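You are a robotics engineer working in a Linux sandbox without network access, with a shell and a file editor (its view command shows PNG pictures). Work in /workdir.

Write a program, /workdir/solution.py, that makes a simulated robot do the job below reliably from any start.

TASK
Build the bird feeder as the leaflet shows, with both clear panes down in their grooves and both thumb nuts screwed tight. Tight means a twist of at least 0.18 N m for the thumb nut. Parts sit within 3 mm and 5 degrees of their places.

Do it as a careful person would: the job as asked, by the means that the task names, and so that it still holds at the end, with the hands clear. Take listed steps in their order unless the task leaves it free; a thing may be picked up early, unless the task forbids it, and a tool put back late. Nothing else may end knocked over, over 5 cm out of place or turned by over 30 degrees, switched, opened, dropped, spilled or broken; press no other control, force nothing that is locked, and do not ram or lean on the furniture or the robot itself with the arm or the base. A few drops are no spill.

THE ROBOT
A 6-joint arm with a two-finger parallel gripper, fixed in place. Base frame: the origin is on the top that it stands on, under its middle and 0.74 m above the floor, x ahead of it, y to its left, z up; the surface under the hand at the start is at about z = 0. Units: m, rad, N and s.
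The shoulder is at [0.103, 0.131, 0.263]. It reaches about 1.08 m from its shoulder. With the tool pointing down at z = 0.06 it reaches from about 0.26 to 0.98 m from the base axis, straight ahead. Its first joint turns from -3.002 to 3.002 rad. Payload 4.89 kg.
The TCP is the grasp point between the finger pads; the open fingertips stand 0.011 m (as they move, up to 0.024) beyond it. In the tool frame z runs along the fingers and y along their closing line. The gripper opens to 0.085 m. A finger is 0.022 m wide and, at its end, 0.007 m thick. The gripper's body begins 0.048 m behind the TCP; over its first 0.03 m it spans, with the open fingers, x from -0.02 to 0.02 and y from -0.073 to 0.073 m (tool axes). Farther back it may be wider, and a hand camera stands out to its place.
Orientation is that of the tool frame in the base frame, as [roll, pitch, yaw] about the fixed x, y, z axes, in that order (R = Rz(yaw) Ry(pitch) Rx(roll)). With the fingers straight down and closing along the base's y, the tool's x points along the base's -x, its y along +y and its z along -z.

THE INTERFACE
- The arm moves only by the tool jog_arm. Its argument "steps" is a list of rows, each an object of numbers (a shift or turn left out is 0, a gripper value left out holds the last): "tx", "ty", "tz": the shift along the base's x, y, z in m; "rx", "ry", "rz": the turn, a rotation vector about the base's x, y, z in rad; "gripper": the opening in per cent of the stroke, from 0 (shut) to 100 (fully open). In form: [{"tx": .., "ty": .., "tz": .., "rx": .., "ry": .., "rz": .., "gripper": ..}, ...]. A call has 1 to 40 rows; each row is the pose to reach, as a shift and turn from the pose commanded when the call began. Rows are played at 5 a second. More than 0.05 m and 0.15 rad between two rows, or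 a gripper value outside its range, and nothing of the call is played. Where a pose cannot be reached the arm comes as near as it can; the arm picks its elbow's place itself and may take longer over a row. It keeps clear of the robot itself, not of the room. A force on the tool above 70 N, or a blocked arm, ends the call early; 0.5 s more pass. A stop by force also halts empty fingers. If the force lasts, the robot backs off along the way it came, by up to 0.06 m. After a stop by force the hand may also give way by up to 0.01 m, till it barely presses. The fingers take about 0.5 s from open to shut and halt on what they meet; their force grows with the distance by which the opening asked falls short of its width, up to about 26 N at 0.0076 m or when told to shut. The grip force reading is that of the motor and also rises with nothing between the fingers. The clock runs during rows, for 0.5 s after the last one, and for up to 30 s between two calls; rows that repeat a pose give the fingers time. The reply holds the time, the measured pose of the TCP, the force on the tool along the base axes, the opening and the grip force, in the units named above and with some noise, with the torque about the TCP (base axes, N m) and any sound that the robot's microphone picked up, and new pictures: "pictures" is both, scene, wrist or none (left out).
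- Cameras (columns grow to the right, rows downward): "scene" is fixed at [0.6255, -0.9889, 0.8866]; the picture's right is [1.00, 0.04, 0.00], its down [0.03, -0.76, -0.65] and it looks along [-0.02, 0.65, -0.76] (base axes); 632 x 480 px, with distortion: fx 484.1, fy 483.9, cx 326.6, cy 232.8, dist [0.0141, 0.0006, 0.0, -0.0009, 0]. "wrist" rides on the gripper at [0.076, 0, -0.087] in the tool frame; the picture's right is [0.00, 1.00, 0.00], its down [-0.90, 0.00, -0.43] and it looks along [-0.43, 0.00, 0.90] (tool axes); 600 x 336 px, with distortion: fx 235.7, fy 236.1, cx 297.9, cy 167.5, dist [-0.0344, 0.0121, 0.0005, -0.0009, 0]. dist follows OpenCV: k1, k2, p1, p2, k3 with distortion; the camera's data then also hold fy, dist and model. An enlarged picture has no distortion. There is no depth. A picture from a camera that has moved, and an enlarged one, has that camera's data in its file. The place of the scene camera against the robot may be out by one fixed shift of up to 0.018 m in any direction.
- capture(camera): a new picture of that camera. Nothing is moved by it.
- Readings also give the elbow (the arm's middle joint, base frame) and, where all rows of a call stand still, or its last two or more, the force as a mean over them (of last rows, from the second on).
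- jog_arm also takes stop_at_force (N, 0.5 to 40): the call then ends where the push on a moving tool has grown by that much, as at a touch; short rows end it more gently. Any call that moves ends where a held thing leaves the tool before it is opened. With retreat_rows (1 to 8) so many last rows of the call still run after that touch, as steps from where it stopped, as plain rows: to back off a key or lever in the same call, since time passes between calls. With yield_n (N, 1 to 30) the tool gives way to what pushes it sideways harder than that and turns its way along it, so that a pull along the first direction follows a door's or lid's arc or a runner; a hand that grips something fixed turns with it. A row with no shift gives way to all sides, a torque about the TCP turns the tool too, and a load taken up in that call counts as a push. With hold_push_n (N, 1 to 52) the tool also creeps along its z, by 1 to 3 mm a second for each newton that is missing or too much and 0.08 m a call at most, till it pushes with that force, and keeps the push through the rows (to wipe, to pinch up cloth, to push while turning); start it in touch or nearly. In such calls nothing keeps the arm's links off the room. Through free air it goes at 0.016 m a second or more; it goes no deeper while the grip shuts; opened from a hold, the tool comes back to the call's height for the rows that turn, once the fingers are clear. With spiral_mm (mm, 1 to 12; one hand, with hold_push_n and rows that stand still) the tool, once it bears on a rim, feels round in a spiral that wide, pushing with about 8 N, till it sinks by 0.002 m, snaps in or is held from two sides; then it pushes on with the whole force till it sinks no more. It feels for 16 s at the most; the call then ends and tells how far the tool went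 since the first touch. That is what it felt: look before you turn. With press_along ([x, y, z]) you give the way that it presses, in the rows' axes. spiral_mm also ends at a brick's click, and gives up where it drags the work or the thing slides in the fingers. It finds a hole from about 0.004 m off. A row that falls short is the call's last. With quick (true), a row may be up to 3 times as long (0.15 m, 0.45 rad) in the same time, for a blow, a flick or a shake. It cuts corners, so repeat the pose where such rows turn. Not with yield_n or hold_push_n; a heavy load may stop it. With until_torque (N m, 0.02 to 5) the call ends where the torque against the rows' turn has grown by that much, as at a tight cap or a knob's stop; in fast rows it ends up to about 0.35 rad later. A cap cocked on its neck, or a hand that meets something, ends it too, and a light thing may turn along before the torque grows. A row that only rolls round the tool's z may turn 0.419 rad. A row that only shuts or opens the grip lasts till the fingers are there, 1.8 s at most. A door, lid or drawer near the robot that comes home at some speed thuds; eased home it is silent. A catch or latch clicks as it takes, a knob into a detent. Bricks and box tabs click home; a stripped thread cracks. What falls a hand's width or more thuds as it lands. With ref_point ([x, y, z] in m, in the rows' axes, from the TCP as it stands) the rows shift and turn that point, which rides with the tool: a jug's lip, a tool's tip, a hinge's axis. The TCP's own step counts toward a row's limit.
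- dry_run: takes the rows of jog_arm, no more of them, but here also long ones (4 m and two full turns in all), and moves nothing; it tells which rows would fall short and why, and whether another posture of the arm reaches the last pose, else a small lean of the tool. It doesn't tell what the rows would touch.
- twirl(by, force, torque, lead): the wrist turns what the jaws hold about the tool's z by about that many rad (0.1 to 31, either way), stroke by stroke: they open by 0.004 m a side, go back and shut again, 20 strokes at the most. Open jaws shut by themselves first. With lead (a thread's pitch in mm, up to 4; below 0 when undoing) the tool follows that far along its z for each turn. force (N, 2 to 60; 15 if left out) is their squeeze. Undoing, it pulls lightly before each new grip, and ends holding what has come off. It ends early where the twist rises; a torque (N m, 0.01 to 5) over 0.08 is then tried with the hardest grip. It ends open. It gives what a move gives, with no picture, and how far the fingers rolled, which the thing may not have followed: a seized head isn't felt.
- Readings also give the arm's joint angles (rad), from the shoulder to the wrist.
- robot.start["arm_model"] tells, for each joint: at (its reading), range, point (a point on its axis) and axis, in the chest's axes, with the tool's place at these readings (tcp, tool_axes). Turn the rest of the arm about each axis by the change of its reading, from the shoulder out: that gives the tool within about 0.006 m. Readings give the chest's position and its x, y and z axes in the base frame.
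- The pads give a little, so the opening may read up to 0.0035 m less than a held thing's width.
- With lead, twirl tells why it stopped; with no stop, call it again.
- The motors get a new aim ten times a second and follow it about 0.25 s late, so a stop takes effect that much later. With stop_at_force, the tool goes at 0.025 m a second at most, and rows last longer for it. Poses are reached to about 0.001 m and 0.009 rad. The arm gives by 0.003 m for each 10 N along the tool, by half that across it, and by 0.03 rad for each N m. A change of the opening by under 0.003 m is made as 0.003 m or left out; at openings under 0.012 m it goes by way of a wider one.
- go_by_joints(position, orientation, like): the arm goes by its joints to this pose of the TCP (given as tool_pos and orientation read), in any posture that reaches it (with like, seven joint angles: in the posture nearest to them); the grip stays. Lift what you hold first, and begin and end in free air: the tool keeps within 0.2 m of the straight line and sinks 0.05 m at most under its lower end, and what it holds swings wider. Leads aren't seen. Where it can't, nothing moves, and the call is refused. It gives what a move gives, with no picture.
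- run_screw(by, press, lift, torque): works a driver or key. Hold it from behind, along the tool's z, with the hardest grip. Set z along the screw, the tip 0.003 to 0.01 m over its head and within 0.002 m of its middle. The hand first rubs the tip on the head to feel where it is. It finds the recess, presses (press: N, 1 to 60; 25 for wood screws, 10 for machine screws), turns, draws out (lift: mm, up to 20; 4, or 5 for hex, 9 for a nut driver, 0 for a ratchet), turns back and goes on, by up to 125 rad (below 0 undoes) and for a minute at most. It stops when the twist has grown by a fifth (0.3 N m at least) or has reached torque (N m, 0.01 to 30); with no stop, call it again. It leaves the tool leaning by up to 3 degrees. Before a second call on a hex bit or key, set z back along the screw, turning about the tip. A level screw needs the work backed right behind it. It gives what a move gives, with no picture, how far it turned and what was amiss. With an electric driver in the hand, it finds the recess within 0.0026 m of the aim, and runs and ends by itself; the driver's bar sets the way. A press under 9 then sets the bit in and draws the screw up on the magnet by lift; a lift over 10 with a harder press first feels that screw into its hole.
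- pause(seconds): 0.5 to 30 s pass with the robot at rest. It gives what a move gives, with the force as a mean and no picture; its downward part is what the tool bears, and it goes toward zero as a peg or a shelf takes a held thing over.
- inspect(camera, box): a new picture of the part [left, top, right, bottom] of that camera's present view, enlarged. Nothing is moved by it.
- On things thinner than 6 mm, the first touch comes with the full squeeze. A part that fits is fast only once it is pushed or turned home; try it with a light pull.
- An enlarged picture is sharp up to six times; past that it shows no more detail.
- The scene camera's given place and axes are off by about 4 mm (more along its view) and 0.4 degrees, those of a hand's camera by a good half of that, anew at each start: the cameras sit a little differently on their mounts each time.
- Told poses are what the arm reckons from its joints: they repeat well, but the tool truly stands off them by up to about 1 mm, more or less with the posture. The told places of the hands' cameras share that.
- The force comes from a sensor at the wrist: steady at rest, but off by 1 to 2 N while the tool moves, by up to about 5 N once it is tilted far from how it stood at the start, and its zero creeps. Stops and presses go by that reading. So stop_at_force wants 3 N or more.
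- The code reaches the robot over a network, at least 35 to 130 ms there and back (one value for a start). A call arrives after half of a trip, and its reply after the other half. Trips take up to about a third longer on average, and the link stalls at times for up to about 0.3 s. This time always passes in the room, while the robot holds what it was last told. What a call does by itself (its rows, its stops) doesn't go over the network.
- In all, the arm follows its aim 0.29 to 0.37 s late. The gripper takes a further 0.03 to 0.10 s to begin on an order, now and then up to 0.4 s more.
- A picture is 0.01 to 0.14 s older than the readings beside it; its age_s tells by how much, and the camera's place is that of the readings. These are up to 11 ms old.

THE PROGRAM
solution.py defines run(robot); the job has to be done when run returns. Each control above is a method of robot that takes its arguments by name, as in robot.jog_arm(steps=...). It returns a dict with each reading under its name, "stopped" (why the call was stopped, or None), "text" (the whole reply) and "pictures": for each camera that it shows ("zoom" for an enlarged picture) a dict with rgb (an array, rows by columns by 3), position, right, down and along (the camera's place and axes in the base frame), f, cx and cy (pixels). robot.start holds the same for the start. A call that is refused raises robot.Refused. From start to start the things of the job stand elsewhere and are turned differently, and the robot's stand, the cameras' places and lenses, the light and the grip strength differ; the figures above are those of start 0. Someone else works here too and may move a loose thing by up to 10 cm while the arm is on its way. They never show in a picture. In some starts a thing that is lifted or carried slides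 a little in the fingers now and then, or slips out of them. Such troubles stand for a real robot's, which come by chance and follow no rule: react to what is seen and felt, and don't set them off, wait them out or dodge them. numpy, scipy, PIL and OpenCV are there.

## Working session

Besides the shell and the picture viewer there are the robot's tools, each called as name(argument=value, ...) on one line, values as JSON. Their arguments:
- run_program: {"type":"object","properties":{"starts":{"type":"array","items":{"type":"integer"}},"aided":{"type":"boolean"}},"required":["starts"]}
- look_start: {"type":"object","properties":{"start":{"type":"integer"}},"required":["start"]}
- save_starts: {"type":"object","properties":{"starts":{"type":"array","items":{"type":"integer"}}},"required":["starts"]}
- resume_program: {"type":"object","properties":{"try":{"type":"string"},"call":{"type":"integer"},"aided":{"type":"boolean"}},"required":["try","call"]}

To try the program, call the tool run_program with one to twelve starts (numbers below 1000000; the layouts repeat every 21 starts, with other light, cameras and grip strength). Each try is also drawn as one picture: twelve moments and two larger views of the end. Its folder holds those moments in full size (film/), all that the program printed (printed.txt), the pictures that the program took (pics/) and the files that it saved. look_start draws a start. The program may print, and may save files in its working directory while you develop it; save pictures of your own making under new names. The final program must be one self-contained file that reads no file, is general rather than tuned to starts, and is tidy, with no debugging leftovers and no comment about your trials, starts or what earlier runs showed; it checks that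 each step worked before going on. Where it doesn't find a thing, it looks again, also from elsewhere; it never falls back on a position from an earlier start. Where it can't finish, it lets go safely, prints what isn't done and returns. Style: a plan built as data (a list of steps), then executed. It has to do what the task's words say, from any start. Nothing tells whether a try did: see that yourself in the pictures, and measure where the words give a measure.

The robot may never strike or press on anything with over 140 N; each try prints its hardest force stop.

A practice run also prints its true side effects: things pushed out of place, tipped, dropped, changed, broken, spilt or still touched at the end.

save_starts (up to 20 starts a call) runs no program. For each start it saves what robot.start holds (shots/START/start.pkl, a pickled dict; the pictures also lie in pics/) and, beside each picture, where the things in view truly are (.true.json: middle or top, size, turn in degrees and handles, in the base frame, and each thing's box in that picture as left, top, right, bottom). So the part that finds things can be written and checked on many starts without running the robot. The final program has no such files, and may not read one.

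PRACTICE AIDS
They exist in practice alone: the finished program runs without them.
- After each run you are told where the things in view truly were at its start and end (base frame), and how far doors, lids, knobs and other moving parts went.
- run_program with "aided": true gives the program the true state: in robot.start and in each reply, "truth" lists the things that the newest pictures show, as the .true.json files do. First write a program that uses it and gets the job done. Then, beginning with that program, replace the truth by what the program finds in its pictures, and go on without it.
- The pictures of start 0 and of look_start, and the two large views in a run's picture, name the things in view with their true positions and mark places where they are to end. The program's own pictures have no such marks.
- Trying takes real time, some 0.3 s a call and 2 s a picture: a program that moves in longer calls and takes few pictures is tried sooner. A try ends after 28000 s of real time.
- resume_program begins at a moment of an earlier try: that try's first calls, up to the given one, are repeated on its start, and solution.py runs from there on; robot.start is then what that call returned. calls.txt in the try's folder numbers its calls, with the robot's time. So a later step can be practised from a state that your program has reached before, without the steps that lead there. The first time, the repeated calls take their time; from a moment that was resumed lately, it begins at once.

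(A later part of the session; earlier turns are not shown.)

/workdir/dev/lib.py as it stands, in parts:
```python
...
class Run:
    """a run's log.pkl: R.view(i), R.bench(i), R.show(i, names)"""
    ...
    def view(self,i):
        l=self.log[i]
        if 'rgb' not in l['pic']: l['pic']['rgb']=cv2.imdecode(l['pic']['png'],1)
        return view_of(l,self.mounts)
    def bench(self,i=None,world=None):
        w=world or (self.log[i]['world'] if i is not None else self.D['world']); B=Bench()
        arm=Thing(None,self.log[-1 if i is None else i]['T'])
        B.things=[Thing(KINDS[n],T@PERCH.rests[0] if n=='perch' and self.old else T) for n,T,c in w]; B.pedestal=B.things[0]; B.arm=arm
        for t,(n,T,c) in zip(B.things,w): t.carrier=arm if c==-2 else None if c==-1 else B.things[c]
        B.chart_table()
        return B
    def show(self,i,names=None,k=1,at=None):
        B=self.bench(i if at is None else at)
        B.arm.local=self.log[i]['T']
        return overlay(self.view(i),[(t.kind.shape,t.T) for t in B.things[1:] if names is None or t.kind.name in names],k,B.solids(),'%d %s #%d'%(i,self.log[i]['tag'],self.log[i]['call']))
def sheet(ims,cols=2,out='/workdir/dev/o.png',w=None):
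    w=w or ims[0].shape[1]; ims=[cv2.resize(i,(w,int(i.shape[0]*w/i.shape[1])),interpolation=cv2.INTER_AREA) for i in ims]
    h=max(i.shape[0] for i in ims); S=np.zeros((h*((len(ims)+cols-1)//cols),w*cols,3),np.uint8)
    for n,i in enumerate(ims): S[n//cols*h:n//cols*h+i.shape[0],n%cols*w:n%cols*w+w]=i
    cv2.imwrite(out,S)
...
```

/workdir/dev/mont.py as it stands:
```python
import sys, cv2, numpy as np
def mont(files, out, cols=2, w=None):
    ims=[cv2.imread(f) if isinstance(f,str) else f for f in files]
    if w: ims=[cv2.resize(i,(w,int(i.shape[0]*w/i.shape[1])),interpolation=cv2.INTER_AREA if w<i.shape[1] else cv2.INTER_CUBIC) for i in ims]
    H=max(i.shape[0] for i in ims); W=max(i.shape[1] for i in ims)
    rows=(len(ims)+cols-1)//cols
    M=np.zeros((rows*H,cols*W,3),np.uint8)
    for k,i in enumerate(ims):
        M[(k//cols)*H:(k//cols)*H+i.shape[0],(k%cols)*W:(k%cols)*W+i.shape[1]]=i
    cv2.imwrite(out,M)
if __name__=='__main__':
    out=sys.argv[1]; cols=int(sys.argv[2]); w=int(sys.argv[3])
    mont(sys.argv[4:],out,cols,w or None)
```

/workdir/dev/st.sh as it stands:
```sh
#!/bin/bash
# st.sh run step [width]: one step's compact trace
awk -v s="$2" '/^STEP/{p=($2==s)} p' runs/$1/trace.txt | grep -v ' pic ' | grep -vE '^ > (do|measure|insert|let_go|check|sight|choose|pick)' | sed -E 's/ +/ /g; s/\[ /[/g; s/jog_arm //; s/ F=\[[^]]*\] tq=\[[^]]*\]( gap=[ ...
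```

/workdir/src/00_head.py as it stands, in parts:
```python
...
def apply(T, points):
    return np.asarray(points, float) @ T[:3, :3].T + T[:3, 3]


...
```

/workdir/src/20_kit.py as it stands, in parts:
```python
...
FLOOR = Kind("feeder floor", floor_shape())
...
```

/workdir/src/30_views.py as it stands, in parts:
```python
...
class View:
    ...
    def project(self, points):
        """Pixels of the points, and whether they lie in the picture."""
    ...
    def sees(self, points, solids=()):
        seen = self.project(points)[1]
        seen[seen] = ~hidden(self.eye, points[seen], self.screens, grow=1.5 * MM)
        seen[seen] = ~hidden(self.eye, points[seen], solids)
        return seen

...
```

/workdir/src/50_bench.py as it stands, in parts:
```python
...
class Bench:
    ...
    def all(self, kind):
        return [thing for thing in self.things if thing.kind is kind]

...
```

```bash
cd /workdir; ls runs/019_start2; cat runs/019_start2/printed.txt; tail -8 runs/019_start2/trace.txt | cut -c1-200; tail -3 runs/019_start2/calls.txt; python3 dev/sum.py $(ls runs | grep ^019 | grep -v 'start2$') | cut -c1-260
```

```text
calls.txt
film
film.png
pics
printed.txt
solution.py
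trace.txt
   fit[look_round] feeder floor m=0.85 n=1135 moved [0.1 0.1 0. ] [0.0, 0.0, -0.04]
   fit[look_round] feeder floor m=0.86 n=1171 moved [-0.1 -0.1 -0. ] [0.0, -0.0, 0.06]
 > take_stock  
   (cpu 38 s)
   #27 pic 11 scene 
   #28 pic 12 scene zoom
 > settle_scene_camera  
   fit[settle_scene_camera] group m=0.84 n=13619 moved [ 0.  0. -0.] [-0.0, 0.0, 0.0]
26 29.8 s capture
27 59.9 s capture
28 60.0 s inspect
== 019_start1 cpu ['37', '8']
  1 perch call 50 t=94 |c 0.1 |si 0.97 |hand 0.9 0.87 0.9 |fl 0.87 ov 0.88 |feel 1 |ck 0.96 off 1.6
  2 perch call 81 t=132 |c 0.1 |si 0.96 |hand 0.94 0.93 |fl 0.85 ov 0.89 |feel 1 |ck 0.97 off 1.4
  5 suet peg call 151 t=230 |c 0.1 |si 0.94 |hand 0.99 |fl 0.94 ov 0.87 |feel 0 |ck 0.99 off 1.6
  12 pane call 303 t=464 |c 1.5 0.1 |si 0.99 0.8 |hand 0.93 |fl 0.89 ov 0.81 |feel 0 |ck 0.95 off 6.9 sight gone pane
  16 thumb nut call 407 t=618 |c 0.0 0.0 |si 0.92 0.96 |hand 0.86 0.87 |fl 0.86 ov 0.88 |feel 1 |ck 0.86 off 0.5 advance: the thumb nut left the fingers
== 019_start13 cpu ['36', '8', '11', '15', '13']
  0 seed wedge call 28 t=31 |c 1.5 2.9 |si 0.45 1.0 |hand 0.99 |fl 0.90 ov 0.75 |feel 0 |ck 0.97 off 0.7 sight gone seed wedge
  1 perch call 69 t=127 |c 0.0 |si 0.96 |hand 0.8 0.82 |fl 0.80 ov 0.74 |feel 1 |ck 0.88 off 1.4
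  6 suet peg call 180 t=272 |c 0.0 |si 0.94 |hand 0.9 0.97 |fl 0.87 ov 0.73 |feel 1 |ck 0.92 off 1.3
  8 suet roll call 228 t=343 |c 6.2 |si 0.82 |hand 0.79 |fl 0.59 ov 0.70 |feel 0 |ck 0.83 off 1.1
  9 gable call 250 t=382 |c 0.8 0.7 |si 0.96 0.84 |hand 0.92 0.89 0.87 0.9 |fl 0.62 ov 0.51 |feel 2 |ck 0.94 off 4.2
  10 gable call 306 t=468 |c 1.2 |si 0.83 |hand 0.85 0.89 |fl 0.83 ov 0.72 |feel 1 |ck 0.93 off 0.6
  11 pane call 333 t=509 |c 1.9 2.3 |si 0.67 0.79 |hand 0.83 0.88 |fl 0.80 ov 0.77 |feel 1 |ck 0.98 off 0.4 advance: the pane left the fingers find_part: the pane is nowhere to be seen
  12 pane call 560 t=874 |c 2.0 2.0 |si 0.51 0.53 |hand 0.82 |fl 0.86 ov 0.76 |feel 0 |ck 0.99 off 0.4
  13 roof call 587 t=908 |c |si |hand |fl 0.00 ov 0.00 |feel 0 |ck 0.00 off 9.0 choose: no grip reaches the roof choose: no grip reaches the roof choose: no grip reaches the roof choose: no grip reaches the roof choose: no grip reaches the roof choose: no grip
== 019_start14 cpu ['34', '9', '10']
  1 perch call 49 t=89 |c 0.1 |si 0.96 |hand 0.94 0.86 0.93 0.93 1.0 0.9 0.86 0.92 0.99 0.92 0.92 0.98 0.96 0.92 0.91 0.91 |fl 0.82 ov 0.77 |feel 12 |ck 0.00 off 9.0 insert: the perch doesn't go into its place
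  2 perch call 178 t=259 |c 0.2 |si 0.95 |hand 0.91 1.0 0.97 0.93 0.96 0.95 0.96 0.97 0.94 0.98 0.97 0.95 0.96 0.98 0.94 0.98 |fl 0.81 ov 0.87 |feel 12 |ck 0.00 off 9.0 insert: the perch doesn't go into its place
  11 pane call 480 t=680 |c 1.8 |si 0.56 |hand 0.79 |fl 0.88 ov 0.77 |feel 0 |ck 1.00 off 0.7
  14 washer call 544 t=771 |c 0.0 |si 0.98 |hand 0.67 |fl 0.76 ov 0.88 |feel 0 |ck 0.97 off 0.4
  15 washer call 565 t=796 |c 0.0 |si 0.99 |hand 0.67 |fl 0.77 ov 0.99 |feel 0 |ck 0.97 off 0.2
== 019_start15 cpu ['37']
  1 perch call 49 t=91 |c 0.1 |si 0.97 |hand 0.9 0.87 0.89 |fl 0.85 ov 0.81 |feel 1 |ck 0.92 off 1.6
  2 perch call 80 t=130 |c 0.1 |si 0.98 |hand 0.91 0.86 |fl 0.85 ov 0.81 |feel 1 |ck 0.93 off 1.5
  6 suet peg call 170 t=266 |c 0.0 |si 0.97 |hand 0.99 0.97 |fl 0.88 ov 0.89 |feel 1 |ck 0.97 off 1.4
  11 pane call 285 t=444 |c 1.2 |si 0.58 |hand 0.81 |fl 0.91 ov 0.91 |feel 0 |ck 0.99 off 0.4
  12 pane call 307 t=480 |c 1.9 |si 0.56 |hand 0.81 |fl 0.91 ov 0.91 |feel 0 |ck 1.00 off 0.5
  14 washer call 350 t=545 |c 0.0 |si 0.99 |hand 0.76 0.73 |fl 0.76 ov 0.82 |feel 1 |ck 0.98 off 0.9
  15 washer call 376 t=584 |c 4.1 |si 1.0 |hand 0.56 0.68 |fl 0.90 ov 0.77 |feel 1 |ck 0.96 off 0.9
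  17 thumb nut call 427 t=809 |c 3.6 |si 0.92 |hand 0.9 |fl 0.78 ov 0.78 |feel 0 |ck 0.89 off 8.3
== 019_start16 cpu ['36', '9']
  1 perch call 49 t=96 |c 0.1 |si 0.98 |hand 0.93 |fl 0.87 ov 0.91 |feel 0 |ck 0.96 off 1.7
  2 perch call 70 t=124 |c 0.1 0.1 0.1 0.1 0.1 0.2 0.1 |si 0.97 0.99 0.98 0.99 0.99 0.99 0.98 |hand 0.96 0.87 0.93 0.88 0.94 0.94 0.87 0.89 0.89 0.88 0.97 0.86 0.95 0.92 0.9 0.94 0.91 0.9 0.94 0.85 0.92 0.88 0.91 0.93 0.94 0.92 0.96 0.97 0.95 0.91 0.94 0.94 0.
  5 suet peg call 438 t=605 |c 0.0 |si 0.96 |hand 0.98 |fl 0.92 ov 0.95 |feel 0 |ck 0.97 off 1.6
  6 suet peg call 460 t=635 |c 0.0 |si 0.97 |hand 1.0 0.95 |fl 0.91 ov 0.88 |feel 1 |ck 0.97 off 1.2
  9 gable call 529 t=733 |c 0.4 |si 0.97 |hand 0.95 0.96 |fl 0.85 ov 0.88 |feel 0 |ck 0.99 off 0.6
  17 thumb nut call 710 t=1166 |c 5.1 |si 0.91 |hand 0.9 |fl 0.82 ov 0.88 |feel 0 |ck 0.90 off 7.5
== 019_start17 cpu ['36', '8', '12', '20', '22', '22', '24', '14', '21', '21', '21', '23', '19', '19', '19', '20', '20', '22']
  1 perch call 49 t=95 |c 0.1 |si 0.94 |hand 0.89 0.76 |fl 0.84 ov 0.84 |feel 1 |ck 0.87 off 1.8
  2 perch call 75 t=129 |c 0.0 |si 0.94 |hand 0.94 |fl 0.87 ov 0.87 |feel 0 |ck 0.93 off 2.0
  11 pane call 274 t=434 |c 1.6 0.1 6.5 6.5 6.5 6.5 6.5 6.8 6.5 6.5 6.5 6.5 6.5 6.5 6.5 6.5 6.5 6.5 |si 0.79 1.0 0.69 0.72 0.68 0.72 0.88 0.6 0.78 0.7 0.62 0.74 0.67 0.64 0.72 0.66 0.64 0.7 |hand 0.98 0.81 0.81 0.79 0.82 0.58 0.82 0.77 0.8 0.6 0.85 0.81 0.87 0
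== 019_start18 cpu []
== 019_start19 cpu ['35', '14']
  1 perch call 49 t=94 |c 0.2 |si 0.85 |hand 0.82 0.85 |fl 0.84 ov 0.77 |feel 1 |ck 0.85 off 0.9
  2 perch call 75 t=128 |c 0.2 0.1 0.1 0.1 0.1 0.1 0.1 0.1 0.1 |si 0.89 0.94 0.94 0.93 0.94 0.92 0.96 0.96 0.91 |hand 0.83 0.84 0.9 0.9 0.78 0.85 0.84 0.87 0.83 0.79 0.9 0.83 0.89 0.82 0.89 0.9 0.9 0.88 0.82 |fl 0.84 ov 0.83 |feel 8 |ck 0.91 off 7.4
  5 suet peg call 359 t=443 |c 0.0 |si 0.96 |hand 0.98 0.92 |fl 0.87 ov 0.87 |feel 1 |ck 0.97 off 1.2
  6 suet peg call 385 t=491 |c 0.0 |si 1.0 |hand 0.96 0.98 |fl 0.89 ov 0.81 |feel 1 |ck 0.98 off 0.7
  11 pane call 499 t=670 |c 0.6 1.4 |si 0.64 0.88 |hand 0.94 |fl 0.82 ov 0.91 |feel 0 |ck 0.98 off 0.6 advance: the pane left the fingers
  12 pane call 621 t=853 |c 0.4 |si 0.59 |hand 0.93 |fl 0.87 ov 0.86 |feel 0 |ck 0.99 off 0.2
  13 roof call 642 t=885 |c 2.2 |si 0.97 |hand 0.92 |fl 0.00 ov 0.88 |feel 0 |ck 0.98 off 0.6
  17 thumb nut call 730 t=1169 |c 1.5 |si 0.87 |hand 0.94 |fl 0.77 ov 0.86 |feel 0 |ck 0.90 off 8.0
== 019_start4 cpu ['37', '31']
  0 seed wedge call 28 t=29 |c 1.9 |si 0.08 |hand |fl 0.00 ov 0.00 |feel 0 |ck 0.00 off 9.0 sight gone seed wedge choose: no grip reaches the seed wedge choose: no grip reaches the seed wedge choose: no grip reaches the seed wedge choose: no grip reaches the s
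== 019_start5 cpu ['32']
  0 seed wedge call 28 t=32 |c 2.0 2.9 |si 1.0 1.0 |hand 0.97 |fl 0.88 ov 0.89 |feel 0 |ck 0.97 off 0.3 advance: the seed wedge left the fingers
  1 perch call 76 t=143 |c 0.1 |si 0.96 |hand 0.85 0.86 |fl 0.84 ov 0.88 |feel 1 |ck 0.86 off 1.1
  2 perch call 103 t=177 |c 0.1 |si 0.95 |hand 0.93 0.78 |fl 0.79 ov 0.88 |feel 1 |ck 0.86 off 1.3
  6 suet peg call 193 t=296 |c 0.0 |si 0.95 |hand 1.0 0.95 |fl 0.88 ov 0.86 |feel 1 |ck 0.98 off 0.9
  12 pane call 329 t=510 |c 0.8 0.8 |si 0.78 0.78 |hand 0.71 |fl 0.78 ov 0.91 |feel 0 |ck 1.00 off 0.8 advance: the pane left the fingers
  17 thumb nut call 475 t=880 |c 1.1 |si 0.88 |hand 0.96 |fl 0.79 ov 0.87 |feel 0 |ck 0.92 off 7.5
== 019_start7 cpu ['37', '10']
  1 perch call 50 t=97 |c 0.1 |si 0.94 |hand 0.83 0.84 |fl 0.79 ov 0.85 |feel 1 |ck 0.83 off 1.3
  2 perch call 76 t=132 |c 0.2 0.2 0.2 0.1 0.1 |si 0.9 0.9 0.93 0.92 0.9 |hand 0.87 0.83 0.86 0.9 0.85 0.73 0.91 0.84 0.85 0.87 0.93 0.84 0.94 |fl 0.79 ov 0.79 |feel 6 |ck 0.88 off 13.0 pick: the fingers shut to 0 mm instead of on the perch
  14 washer call 470 t=698 |c 0.0 |si 0.99 |hand 0.72 |fl 0.69 ov 0.84 |feel 0 |ck 0.97 off 0.6
```

```bash
cd /workdir; dmesg 2>/dev/null | tail -5; dev/st.sh 019_start14 1 200 | head -36; dev/st.sh 019_start19 2 200 | head -40 | tail -34
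```

```text
STEP 1 perch call 49
 > advance perch perch c49
 < choose cost 0.1 pinch (0, 0, 75) lean 0 open 28 berth feeder floor
 #52 n=13 d=[-60.9 -144.3 -28.3] at [369.6 -483.1 65.6] gap=28.3 g=0 
 sure? 0.90+0.98 at [353.9 -499.1 0. ]
 fit[sight] perch m=0.96 n=248 moved [-1.2 0.2 0.5] [0.12, 0.75, -0.01]
 #56 n=2 d=[-0.9 0.5 1.3] at [368.3 -482.8 66.8] gap=28.3 g=0 
 #57 n=9 stop_a=6 d=[0. 0. -30.1] at [368.4 -482.9 36.7] gap=28.3 g=0 
 #58 n=2 d=[0. 0. 0.] at [368.4 -482.9 36.8] F=[-0.5 -0.3 0.7] gap=12.0 g=37 
 #60 n=33 d=[136.3 184.4 41.8] at [505.3 -298.7 78.4] F=[-0.3 -0.6 -0.2] gap=12.0 g=37 
 fit[refit] feeder floor m=0.85 n=794 moved [-0.2 0. 0.2] [-0.05, -0.04, -0.05]
 fit[measure] perch m=0.94 n=130 moved [2.2 -0.2 0.5] [-0.03, 0.35, -0.0]
 #64 n=3 stop_a=8 d=[0.1 0.2 -6.4] at [505.4 -298.7 72.2] F=[-0.2 -0.8 0. ] gap=12.0 g=37 
 #65 n=18 stop_a=6 d=[-0.1 0. -23.5] at [505. -298.5 57.8] F=[0.2 -0.2 1. ] gap=12.0 g=37 STOP row 13 (touch)
 #66 n=12 stop_a=6 d=[0.1 0.1 -6. ] at [504.8 -298.3 57.5] F=[0. -0.8 0.7] gap=12.0 g=37 STOP row 6 (touch)
 fit[refit] feeder floor m=0.82 n=665 moved [0.1 -0.5 0.3] [-0.05, -0.05, -0.14]
 fit[measure] perch m=0.86 n=132 moved [1.9 0.5 0.1] [0.19, -0.37, 0.0]
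 #70 n=2 hold_p=12,spiral=3 d=[0. 0. 0.] at [505. -298. 51.6] F=[-0.8 -0.3 0.4] gap=12.0 g=37 STOP the tool went since the first touch: [0.0002, 0.0001, -0.0061] | row 2: it sank and bears again, or i
 #71 n=6 stop_a=10 d=[0. 0. -4.3] at [505.1 -298.1 51.5] F=[-0.8 -0.8 0.5] gap=11.5 g=37 STOP row 6 (touch)
 #72 n=9 stop_a=10 d=[-0.1 0.1 -4.2] at [505.2 -298.3 51.4] F=[-0.8 -0.9 0.7] gap=11.5 g=37 STOP row 7 (touch)
 fit[refit] feeder floor m=0.87 n=648 moved [-0.2 0.4 0.3] [-0.05, -0.05, 0.08]
 fit[measure] perch m=0.93 n=124 moved [1.8 0.1 -0. ] [0.04, 0.61, -0.0]
 #76 n=14 hold_p=10 d=[0. 0. 0.] at [505.3 -298.6 50.9] F=[-1.7 1.3 9. ] gap=12.0 g=36 
 #77 n=8 stop_a=14 d=[0. 0. -6.2] at [505.4 -298.5 50.8] F=[-0.1 -0.3 -0.1] gap=11.5 g=37 STOP row 5 (touch)
 #78 n=12 stop_a=14 d=[-0.1 -0.1 -6. ] at [504.8 -298.4 50.8] F=[-0.5 0. 0.2] gap=11.5 g=37 STOP row 8 (touch)
 fit[refit] feeder floor m=0.83 n=642 moved [0.3 -0.1 0.1] [-0.05, -0.05, -0.02]
 fit[measure] perch m=0.93 n=124 moved [1.7 -0.4 -0. ] [-0.22, -0.08, 0.0]
 #82 n=14 hold_p=10 d=[0. 0. 0.] at [505.1 -298.5 50.4] F=[0.7 -1.8 6. ] gap=12.0 g=37 
 #83 n=4 d=[0. 0. 20.] at [504.7 -298.3 66.2] F=[0. -0.4 -0.7] gap=12.0 g=37 
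 fit[refit] feeder floor m=0.87 n=736 moved [0.1 -0.1 0.3] [-0.04, -0.05, -0.09]
 fit[measure] perch m=1.00 n=124 moved [1. -0.3 0.1] [-0.13, -0.57, 0.0]
 #87 n=2 stop_a=8 d=[0.4 -0.8 -2. ] at [505.2 -299.2 65.1] F=[0.3 0.1 -0.7] gap=11.5 g=37 
 #88 n=18 stop_a=6 d=[0. 0. -23.5] at [505.2 -299.3 55.5] F=[-0.6 -0.3 -0.1] gap=11.5 g=36 STOP row 9 (touch)
 #89 n=12 stop_a=6 d=[0.1 0.1 -6. ] at [505.1 -299.2 55.4] F=[-0.7 -0.2 0.6] gap=11.5 g=36 STOP row 6 (touch)
 fit[refit] feeder floor m=0.83 n=664 moved [-0. 0.1 0.1] [-0.05, -0.05, 0.09]
 fit[measure] perch m=0.90 n=126 moved [0.1 0.4 0.4] [0.24, -0.42, -0.0]
 #82 n=2 d=[-0.8 0.4 1.4] at [389.6 -468.9 66.8] gap=27.6 g=0 
 #83 n=9 stop_a=6 d=[0. 0. -30.2] at [389.1 -468.2 36.1] gap=27.6 g=0 
 #84 n=2 d=[0. 0. 0.] at [389.1 -468. 36.2] F=[0.2 0.5 0.7] gap=11.6 g=30 
 #86 n=15 d=[103.7 92.3 42. ] at [492.5 -376. 78.3] F=[-0.3 0.4 0.9] gap=11.6 g=30 
 fit[refit] feeder floor m=0.89 n=731 moved [-0.2 0.2 0.4] [-0.02, -0.01, 0.03]
 fit[measure] perch m=0.83 n=190 moved [0.6 -0.3 0.4] [0.02, 0.27, 0.0]
 #90 n=3 stop_a=8 d=[0.6 0.3 -5.1] at [493.9 -376.4 73.3] F=[1.1 -0.3 1. ] gap=11.6 g=30 
 #91 n=18 stop_a=6 d=[-0.1 0.1 -23.5] at [492.8 -375.8 57.1] F=[0.1 0.9 1.3] gap=11.6 g=30 STOP row 14 (touch)
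 #92 n=12 stop_a=6 d=[0.5 0.1 -6. ] at [493.2 -375.7 57. ] F=[0.6 -0.2 1.2] gap=11.6 g=30 STOP row 6 (touch)
 fit[refit] feeder floor m=0.86 n=666 moved [0.2 0.2 0.6] [0.01, -0.02, 0.11]
 fit[measure] perch m=0.83 n=180 moved [0.6 -0.8 0.1] [-0.47, -1.56, -0.0]
 #96 n=14 hold_p=10 d=[0. 0. 0.] at [493.1 -376.2 56.8] F=[-1.7 2.3 7.8] gap=11.6 g=30 
 #97 n=7 stop_a=10 d=[0. 0. -5.2] at [493.1 -376.2 56.6] F=[-0.3 -0.1 1. ] gap=11.6 g=30 STOP row 6 (touch)
 #98 n=10 stop_a=10 d=[0. 0. -5.] at [493.3 -376. 53.1] F=[-0.3 -0.3 3.8] gap=11.6 g=30 
 #99 n=2 d=[0. 0. 0.] at [493.2 -375.7 51.3] gap=27.6 g=0 
 #100 n=5 d=[0. 0. 36.4] at [493.3 -375.6 88. ] gap=27.6 g=0 
 fit[refit] feeder floor m=0.84 n=954 moved [-0. -0.1 0.7] [0.01, -0.02, -0.09]
 fit[check] perch m=0.81 n=314 moved [-0.7 -0.6 0.4] [-0.42, 0.13, -0.0]
 < check [7.4 0.3 0.5] [-0.01, -1.05, -0.0]
 > advance perch perch c103
 < choose cost 0.1 pinch (0, 0, 75) lean 1 open 28 berth feeder floor
 #106 n=8 d=[-0.6 0.9 0.7] at [492.6 -374.9 88.9] gap=27.6 g=0 
 fit[sight] perch m=0.94 n=248 moved [0.3 -0.4 -1.7] [-0.11, -0.0, 0.0]
 sure? 0.94+1.00 at [546.2 -426.5 43.7]
 #110 n=2 d=[-0.9 0.6 0.3] at [491.5 -373.8 88.8] gap=27.6 g=0 
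 #111 n=9 stop_a=6 d=[0. 0. -30.6] at [491.6 -373.9 58.5] gap=27.6 g=0 
 #112 n=2 d=[0. 0. 0.] at [491.6 -373.9 58.6] F=[0.1 0.3 1.5] gap=12.0 g=30 
 #114 n=5 d=[1.3 -1.5 19.8] at [492.6 -375.5 78.5] F=[0.1 0.9 0.3] gap=12.0 g=30 
 fit[refit] feeder floor m=0.88 n=720 moved [0.1 0.3 0.6] [0.01, -0.03, -0.03]
 fit[measure] perch m=0.87 n=196 moved [-1.3 -0. -0.9] [0.11, -1.43, -0.0]
 #118 n=2 stop_a=8 d=[-0.3 0.9 -0.5] at [492.5 -374.6 77.3] F=[-0.1 0.7 0.6] gap=12.0 g=30 
 #119 n=18 stop_a=6 d=[0. 0. -23.5] at [492.3 -374.4 63. ] F=[-0.6 0.4 1.1] gap=12.0 g=30 STOP row 13 (touch)
 #120 n=12 stop_a=6 d=[0.3 -0.5 -6. ] at [492.5 -374.8 60.1] F=[0. 0.3 0.8] gap=12.0 g=30 STOP row 11 (touch)
 fit[refit] feeder floor m=0.84 n=670 moved [0.2 0.1 0.6] [0.03, -0.01, -0.0]
```

```bash
cd /workdir; python3 - <<'EOF'
exec(open('/workdir/dev/lib.py').read())
R=Run('019_start19')
i=[k for k,l in enumerate(R.log) if 92<l['call']<110]; print([(k,R.log[k]['call'],R.log[k]['tag'],R.log[k]['cam'],R.log[k]['zoom']) for k in i])
z=[k for k in i if R.log[k]['zoom']]
sheet([R.show(k,[]) for k in z[:4]],2,w=700)
EOF
for r in 3 4 6 8; do awk '/^STEP/{p=($2==1||$2==2)} p' runs/014_start$r/trace.txt | grep -E 'stop_a|hold_p|< check' | sed -E 's/ +/ /g' | cut -c1-170 | grep -v 'gap=2[0-9]'; done
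```

```text
[(40, 93, 'measure', 'wrist', False), (41, 94, 'measure', 'wrist', True), (42, 95, 'measure', 'scene', True), (43, 101, 'check', 'wrist', False), (44, 102, 'check', 'wrist', True), (45, 103, 'check', 'scene', True), (46, 107, 'sight', 'wrist', False), (47, 108, 'sight', 'wrist', True), (48, 109, 'sight', 'scene', False)]
 #51 jog_arm n=8 stop_a=8 d=[ 0. 0. -16.5] t=105 at [ 620. -207.7 57.6] F=[-1. 0.7 1.9] tq=[-0.06, -0.06, -0.02] gap=12.1 g=31 STOP stopped in row 6 (touch)
 #52 jog_arm n=2 hold_p=12,spiral=3.0 d=[0. 0. 0.] t=108 at [ 619.7 -208.2 51.2] F=[ 0.6 -0.1 2.3] tq=[-0.04, 0.03, 0.01] gap=11.5 g=31 STOP the tool went since the first
 < check 0.99 [-0.4 -0.2 3.2] 1.9
 #70 jog_arm n=8 stop_a=8 d=[ 0. 0. -16.5] t=129 at [ 511.7 -339.1 52.7] F=[-1.2 -0.4 1.7] tq=[0.12, -0.08, 0.0] gap=12.1 g=31 STOP stopped in row 8 (touch)
 #71 jog_arm n=2 hold_p=12,spiral=3.0 d=[0. 0. 0.] t=147 at [ 512.7 -338.8 48.9] F=[0.1 0.2 7. ] tq=[0.02, -0.23, 0.12] gap=12.1 g=31 the tool went since the first touch:
 < check 0.93 [-0.2 -0.2 1.7] 0.6
 #47 jog_arm n=8 stop_a=8 d=[ 0. 0. -16.5] t=100 at [ 591.2 -229.7 52.2] F=[-1.4 0.3 6.3] tq=[-0.02, -0.01, -0.03] gap=11.9 g=28 
 < check 0.74 [ 0.1 -0.1 0.8] 0.2
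 #65 jog_arm n=8 stop_a=8 d=[ 0. 0. -16.5] t=121 at [ 461.9 -339.8 53. ] F=[-0.7 1.7 7.2] tq=[0.07, 0.17, 0.02] gap=11.9 g=28 
 < check 0.79 [-0.4 0. 1.5] 0.5
 #51 jog_arm n=8 stop_a=8 d=[ 0. 0. -16.6] t=105 at [ 553.1 -229. 58.5] F=[-0.6 -0.6 0.9] tq=[0.14, 0.06, 0.01] gap=12.0 g=32 STOP stopped in row 6 (touch)
 #52 jog_arm n=2 hold_p=12,spiral=3.0 d=[0. 0. 0.] t=110 at [ 552.2 -229.3 51.8] F=[ 0.3 -0.1 1.4] tq=[0.0, 0.01, 0.0] gap=12.0 g=33 STOP the tool went since the first to
 < check 0.79 [-0.7 -0.8 2.3] 1.3
 #70 jog_arm n=8 stop_a=8 d=[ 0. 0. -16.4] t=131 at [ 465. -374.7 58.2] F=[-0.1 0.1 0.4] tq=[0.04, 0.07, 0.01] gap=12.0 g=33 STOP stopped in row 7 (touch)
 #71 jog_arm n=2 hold_p=12,spiral=3.0 d=[0. 0. 0.] t=136 at [ 464.7 -374.8 51.6] F=[0.9 0.1 1.2] tq=[-0.11, 0.04, 0.01] gap=11.5 g=32 STOP the tool went since the first t
 < check 0.82 [-0.6 -0.4 2.1] 1.1
 #51 jog_arm n=8 stop_a=8 d=[ 0. 0. -16.5] t=109 at [ 587.8 -251.6 57.5] F=[0. 0.4 0.9] tq=[0.02, 0.07, 0.01] gap=11.9 g=27 STOP stopped in row 6 (touch)
 #52 jog_arm n=2 hold_p=12,spiral=3.0 d=[0. 0. 0.] t=112 at [ 587.7 -251.9 51.5] F=[0.4 0.3 1.2] tq=[-0.07, 0.0, 0.02] gap=11.5 g=27 STOP the tool went since the first to
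 < check 0.87 [-0.3 -0.3 1.9] 0.8
 #70 jog_arm n=8 stop_a=8 d=[ 0. 0. -16.5] t=134 at [ 467.5 -371.9 52.2] F=[-0.1 0. 0.9] tq=[0.01, 0.01, 0.0] gap=11.9 g=27 STOP stopped in row 8 (touch)
 < check 0.91 [-0.3 -0.3 2.2] 1.1
```

View /workdir/dev/o.png

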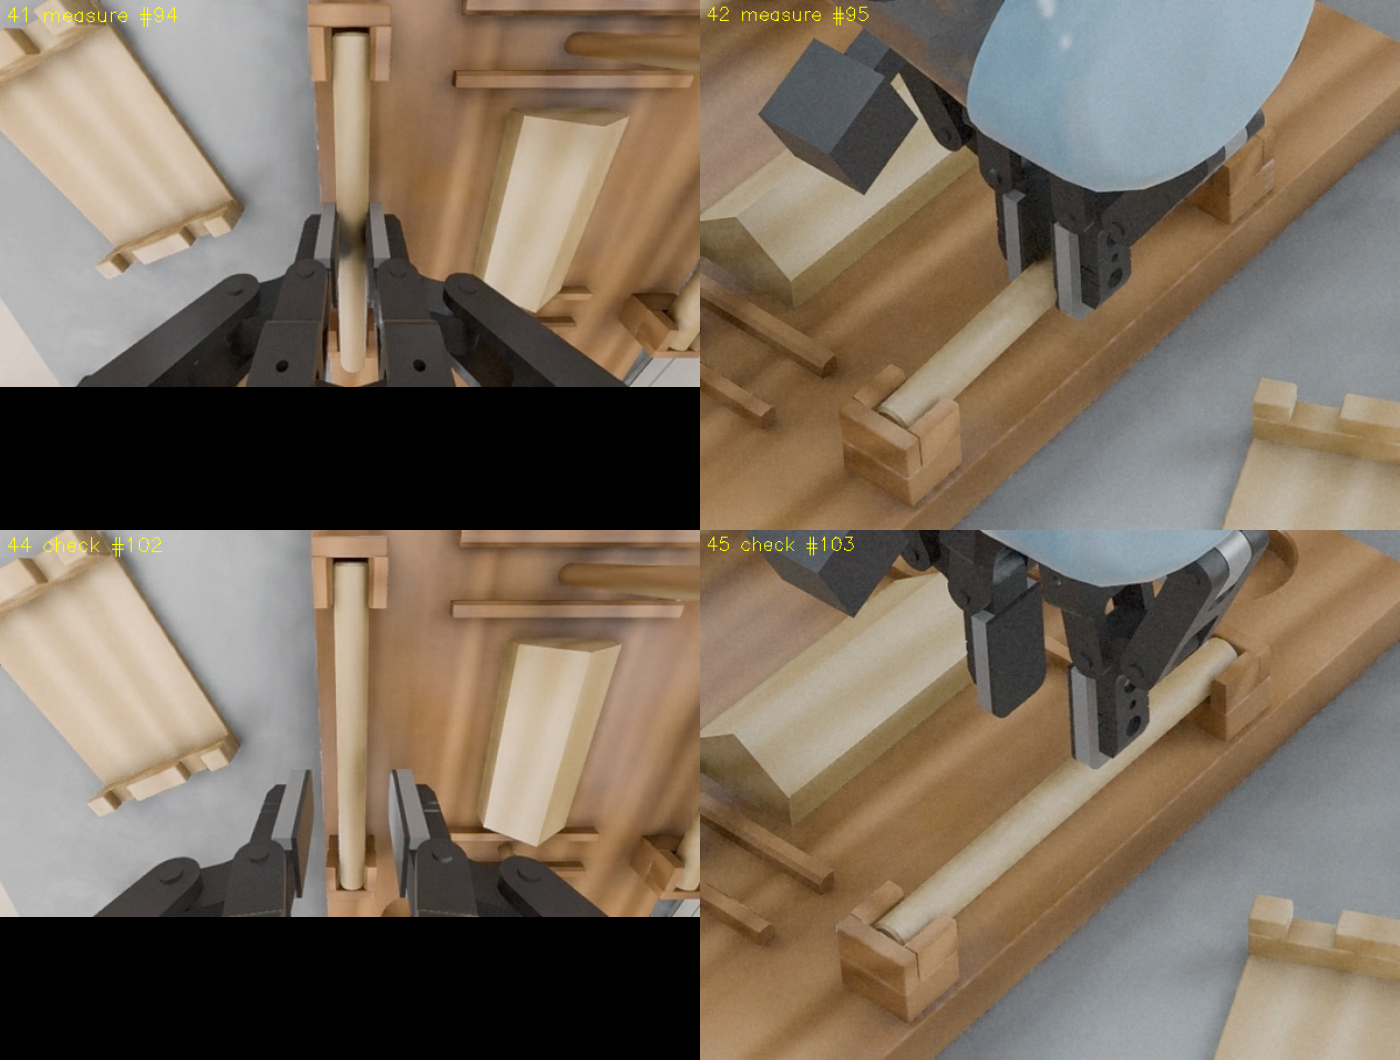

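```bash
cd /workdir; python3 - <<'EOF'
exec(open('/workdir/dev/lib.py').read())
ims=[]
for run in ('019_start19','019_start14','019_start1'):
    R=Run(run)
    for k in [k for k,l in enumerate(R.log) if l['tag']=='measure' and l['zoom']][:4]:
        B=R.bench(k); F=B.all(FLOOR)[0].T; v=R.view(k)
        P=apply(F,np.array([(x*.07,y*.085,.038) for x in (1,-1) for y in (1,-1)])); px,ok=v.project(P)
        ok&=v.sees(P,np.concatenate([t.solids for t in B.things if t.kind is not FLOOR]))
        for p,q in zip(px[ok],P[ok]):
            s=v.focal[0]/math.dist(q,v.eye)*0.025
            if s>38:
                M=np.array([[150/s,0,150-p[0]*150/s],[0,150/s,150-p[1]*150/s]]); ims.append(cv2.warpAffine(v.rgb[:,:,::-1],M,(300,300),flags=cv2.INTER_CUBIC))
print(len(ims)); sheet(ims[:15],5)
EOF
ls runs/004_start0 runs/010_start0 | head -20
```

```text
6
runs/004_start0:
calls.txt
film.png
log.pkl
printed.txt
solution.py

runs/010_start0:
calls.txt
film
film.png
log.pkl
pics
printed.txt
solution.py
```

View /workdir/dev/o.png

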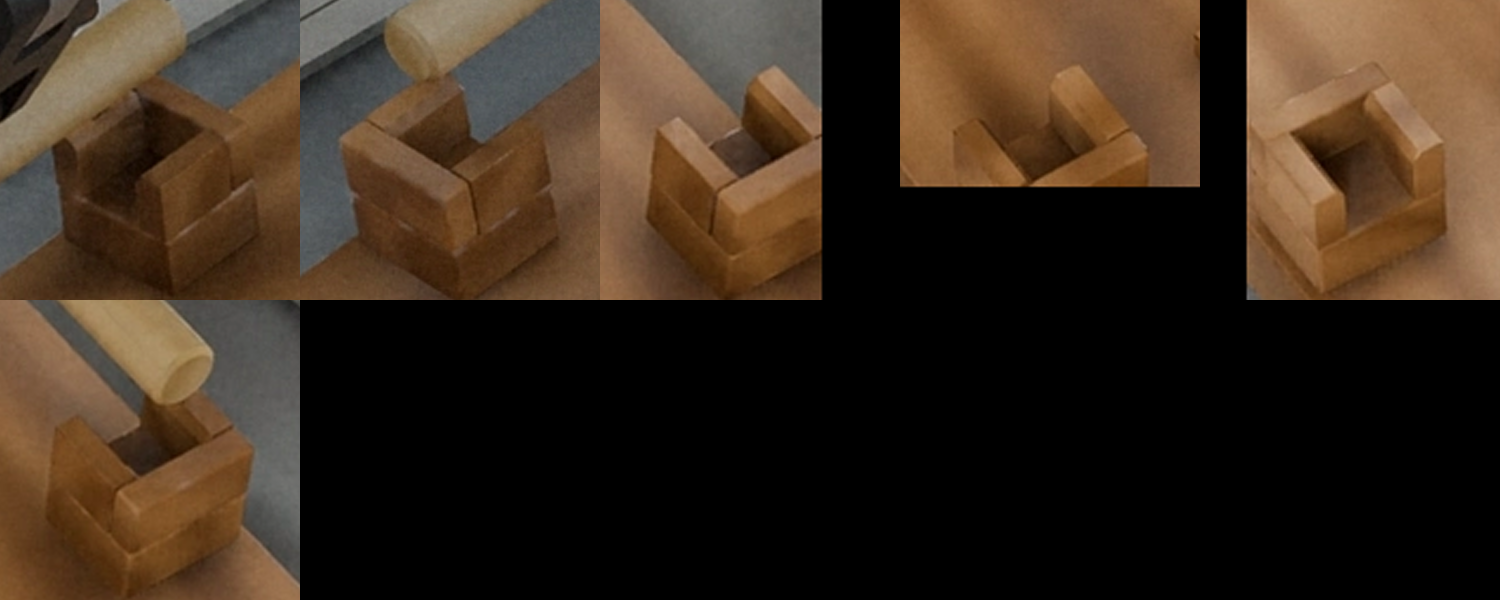

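```bash
cd /workdir; python3 - <<'EOF'
exec(open('/workdir/dev/lib.py').read())
R=Run('019_start19'); ims=[]
ks=[k for k,l in enumerate(R.log) if l['tag']=='check' and l['cam']=='scene' and 103<=l['call']<320]
print([(k,R.log[k]['call']) for k in ks])
for k in ks[:12]:
    B=R.bench(k); F=B.all(FLOOR)[0].T; v=R.view(k)
    P=apply(F,np.array([(x*.07,-.085,.038) for x in (1,-1)])); px,ok=v.project(P)
    p,q=px[0],P[0]
    s=v.focal[0]/math.dist(q,v.eye)*0.03
    M=np.array([[150/s,0,150-p[0]*150/s],[0,150/s,150-p[1]*150/s]]); im=cv2.warpAffine(v.rgb[:,:,::-1],M,(300,300),flags=cv2.INTER_CUBIC); cv2.putText(im,str(R.log[k]['call']),(5,20),0,.6,(0,255,255)); ims.append(im)
sheet(ims,5)
EOF
dev/st.sh 019_start19 2 200 | grep -E 'check|hold_p|stop_a=(6|10|14)|g=3' | grep -v 'fit\[' | cut -c1-140 | sed -n '8,70p'
```

```text
[(45, 103), (57, 129), (69, 154), (81, 180), (93, 206), (105, 232), (120, 264), (132, 289), (144, 316)]
 #97 n=7 stop_a=10 d=[0. 0. -5.2] at [493.1 -376.2 56.6] F=[-0.3 -0.1 1. ] gap=11.6 g=30 STOP row 6 (touch)
 #98 n=10 stop_a=10 d=[0. 0. -5.] at [493.3 -376. 53.1] F=[-0.3 -0.3 3.8] gap=11.6 g=30 
 < check [7.4 0.3 0.5] [-0.01, -1.05, -0.0]
 #111 n=9 stop_a=6 d=[0. 0. -30.6] at [491.6 -373.9 58.5] gap=27.6 g=0 
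 #112 n=2 d=[0. 0. 0.] at [491.6 -373.9 58.6] F=[0.1 0.3 1.5] gap=12.0 g=30 
 #114 n=5 d=[1.3 -1.5 19.8] at [492.6 -375.5 78.5] F=[0.1 0.9 0.3] gap=12.0 g=30 
 #118 n=2 stop_a=8 d=[-0.3 0.9 -0.5] at [492.5 -374.6 77.3] F=[-0.1 0.7 0.6] gap=12.0 g=30 
 #119 n=18 stop_a=6 d=[0. 0. -23.5] at [492.3 -374.4 63. ] F=[-0.6 0.4 1.1] gap=12.0 g=30 STOP row 13 (touch)
 #120 n=12 stop_a=6 d=[0.3 -0.5 -6. ] at [492.5 -374.8 60.1] F=[0. 0.3 0.8] gap=12.0 g=30 STOP row 11 (touch)
 #124 n=14 hold_p=10 d=[0. 0. 0.] at [492.6 -375.3 57.2] F=[-1.2 1.8 7.9] gap=12.0 g=30 
 < check [7.4 -0.2 0.4] [-0.27, -0.9, -0.0]
 #137 n=9 stop_a=6 d=[0. 0. -30.3] at [492. -373.9 57.1] gap=27.9 g=0 
 #138 n=2 d=[0. 0. 0.] at [492. -374. 57.1] F=[-0.7 0. 0.8] gap=12.0 g=30 
 #140 n=5 d=[1.5 -1.7 20.2] at [493.2 -376.1 77.8] F=[0.1 0.3 0.6] gap=12.0 g=30 
 #144 n=2 stop_a=8 d=[-0.2 1.5 -1.4] at [493.2 -374.4 75.9] F=[-0.3 0.4 0.8] gap=12.0 g=30 
 #145 n=18 stop_a=6 d=[0. 0. -23.5] at [492.7 -374.8 57.3] F=[0.1 0. 1.3] gap=12.0 g=30 STOP row 17 (touch)
 #146 n=8 stop_a=6 d=[0.3 0.3 -3.8] at [492.7 -374.8 57.2] F=[0.3 0. 1.3] gap=12.0 g=30 STOP row 5 (touch)
 < check [7.4 0.3 0.3] [0.01, -0.93, 0.0]
 #162 n=9 stop_a=6 d=[0. 0. -30.4] at [492.3 -373.7 58.7] gap=27.9 g=0 
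 #163 n=2 d=[0. 0. 0.] at [492.2 -373.7 58.8] F=[-0.6 0.5 1.2] gap=12.0 g=30 
 #165 n=5 d=[1.2 -1.6 19.7] at [493.4 -375.2 78.8] F=[0. 0.4 0.8] gap=12.0 g=30 
 #169 n=2 stop_a=8 d=[-0.3 0.7 -0.6] at [493.8 -374.5 78.9] F=[-0.5 0.5 0.5] gap=12.0 g=30 
 #170 n=18 stop_a=6 d=[0. 0. -23.5] at [492.7 -374.4 62.6] F=[-0.8 -0.6 1.2] gap=12.0 g=30 STOP row 13 (touch)
 #171 n=12 stop_a=6 d=[0.4 -0.5 -6. ] at [492.8 -374.4 62.4] F=[-1.3 0.4 1.8] gap=12.0 g=30 STOP row 6 (touch)
 #175 n=14 hold_p=10 d=[0. 0. 0.] at [493. -375.1 57.4] F=[-1.1 2.4 7.3] gap=12.0 g=30 
 < check [7.1 -0.4 0.2] [-0.32, -0.65, -0.0]
 #188 n=9 stop_a=6 d=[0. 0. -30.] at [492.4 -374.3 58. ] gap=27.9 g=0 
 #189 n=2 d=[0. 0. 0.] at [492.3 -374.3 58.1] F=[-0.5 0.8 0.8] gap=12.0 g=30 
 #191 n=5 d=[1.5 -1.6 19.9] at [493.8 -375.4 77.9] F=[-0.3 0.3 0.5] gap=12.0 g=30 
 #195 n=2 stop_a=8 d=[-0.3 0.7 -0.4] at [493.7 -374.4 77.6] F=[0.3 0.2 0. ] gap=12.0 g=30 
 #196 n=18 stop_a=6 d=[0. 0. -23.5] at [493.1 -374.4 65.8] F=[-0.6 -0.8 0.5] gap=12.0 g=30 STOP row 10 (touch)
 #197 n=12 stop_a=6 d=[0.3 -0.5 -6. ] at [493.4 -374.6 62.9] F=[-0.9 0.2 0.7] gap=12.0 g=29 STOP row 9 (touch)
 #201 n=14 hold_p=10 d=[0. 0. 0.] at [492.9 -375.7 60.3] F=[-0.9 2. 6.7] gap=12.0 g=30 
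 < check [6.8 -0.1 0.3] [-0.2, -0.58, -0.0]
 #214 n=9 stop_a=6 d=[0. 0. -29.9] at [492.5 -374.1 57.2] gap=27.9 g=0 
 #215 n=2 d=[0. 0. 0.] at [492.4 -374.2 57.2] F=[-0.6 -0.5 1.3] gap=12.0 g=30 
 #217 n=5 d=[1.1 -1.5 20.4] at [493.5 -375.2 77.5] F=[-0.1 0.5 0.9] gap=12.0 g=30 
 #221 n=2 stop_a=8 d=[0.1 0.9 -1.5] at [493.6 -374.2 76.2] F=[-1.2 0.5 0.6] gap=12.0 g=30 
 #222 n=18 stop_a=6 d=[0. 0. -23.5] at [493.1 -374.5 61.1] F=[-0.4 0.5 1.6] gap=12.0 g=30 STOP row 13 (touch)
 #223 n=12 stop_a=6 d=[0.5 -0.3 -6. ] at [493.3 -374.5 60.8] F=[-0.5 0.6 0.8] gap=12.0 g=30 STOP row 5 (touch)
 #227 n=14 hold_p=10 d=[0. 0. 0.] at [493.6 -374.9 57. ] F=[-4.1 2. 6.6] gap=12.0 g=30 
 < check [7. 0.1 0.2] [-0.05, -0.56, -0.0]
 #240 n=9 stop_a=6 d=[0. 0. -29.8] at [493. -373.9 57.7] gap=27.9 g=0 
 #241 n=2 d=[0. 0. 0.] at [493. -373.9 57.7] F=[0. 0.3 0.5] gap=12.0 g=30 
 #243 n=5 d=[1. -1.3 19.9] at [494. -375.1 77.7] F=[-0.2 0.2 1.1] gap=12.0 g=30 
 #247 n=2 stop_a=8 d=[-0.1 0.5 -0.9] at [494.2 -375.3 76.6] F=[-0.3 0.3 0.3] gap=12.0 g=30 
 #248 n=18 stop_a=6 d=[0. 0. -23.5] at [493.5 -374.3 62.1] F=[-0.7 0.3 1.6] gap=12.0 g=30 STOP row 13 (touch)
 #249 n=12 stop_a=6 d=[0.4 -0.5 -6. ] at [493.7 -374.3 62.2] F=[-0.5 0.3 1.4] gap=12.0 g=29 STOP row 5 (touch)
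 #253 n=14 hold_p=10 d=[0. 0. 0.] at [493.8 -374.6 61.8] F=[-5.6 2.7 11.7] gap=12.0 g=30 
 #254 n=8 stop_a=10 d=[0. 0. -5.8] at [493.7 -375.1 61.4] F=[-0.5 -0.7 1.7] gap=12.0 g=30 STOP row 8 (touch)
 #255 n=11 stop_a=10 d=[0.1 0.5 -5.4] at [493.8 -374.9 60.4] F=[-0.6 -0.6 1.5] gap=12.0 g=30 STOP row 10 (touch)
 #259 n=14 hold_p=10 d=[0. 0. 0.] at [494. -375. 55.6] F=[-2.3 -0.9 7.9] gap=12.0 g=29 
 < check [7. -0.6 0.4] [-0.36, -0.52, -0.0]
 #272 n=9 stop_a=6 d=[0. 0. -29.8] at [493.1 -373.8 57.4] gap=27.6 g=0 
 #273 n=2 d=[0. 0. 0.] at [493.1 -373.8 57.4] F=[-0.4 0.1 1.6] gap=12.0 g=30 
 #275 n=5 d=[1.3 -1.5 20.1] at [494. -375.2 77.6] F=[-1. 0.8 0.2] gap=12.0 g=30 
 #280 n=18 stop_a=6 d=[0. 0. -23.5] at [493.7 -374.6 57.5] F=[-0.6 0.8 1. ] gap=12.0 g=30 STOP row 17 (touch)
 #281 n=8 stop_a=6 d=[0.3 -0.3 -3.8] at [493.8 -374.7 57.4] F=[-0.5 0.3 1.5] gap=12.0 g=30 STOP row 7 (touch)
 < check [7. 0.3 0.2] [0.02, -0.45, 0.0]
 #297 n=9 stop_a=6 d=[0. 0. -29.7] at [493.4 -374.2 58.9] gap=27.9 g=0 
 #298 n=2 d=[0. 0. 0.] at [493.3 -374.2 58.9] F=[0. 0.1 0. ] gap=12.0 g=30 
 #300 n=5 d=[0.7 -1.3 19.5] at [493.9 -375.3 78.6] F=[0.1 0.5 1.3] gap=12.0 g=30 
 #304 n=2 stop_a=8 d=[0.1 0.2 -0.7] at [494.2 -375.3 77.6] F=[-0.6 1. 0.5] gap=12.0 g=30 
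```

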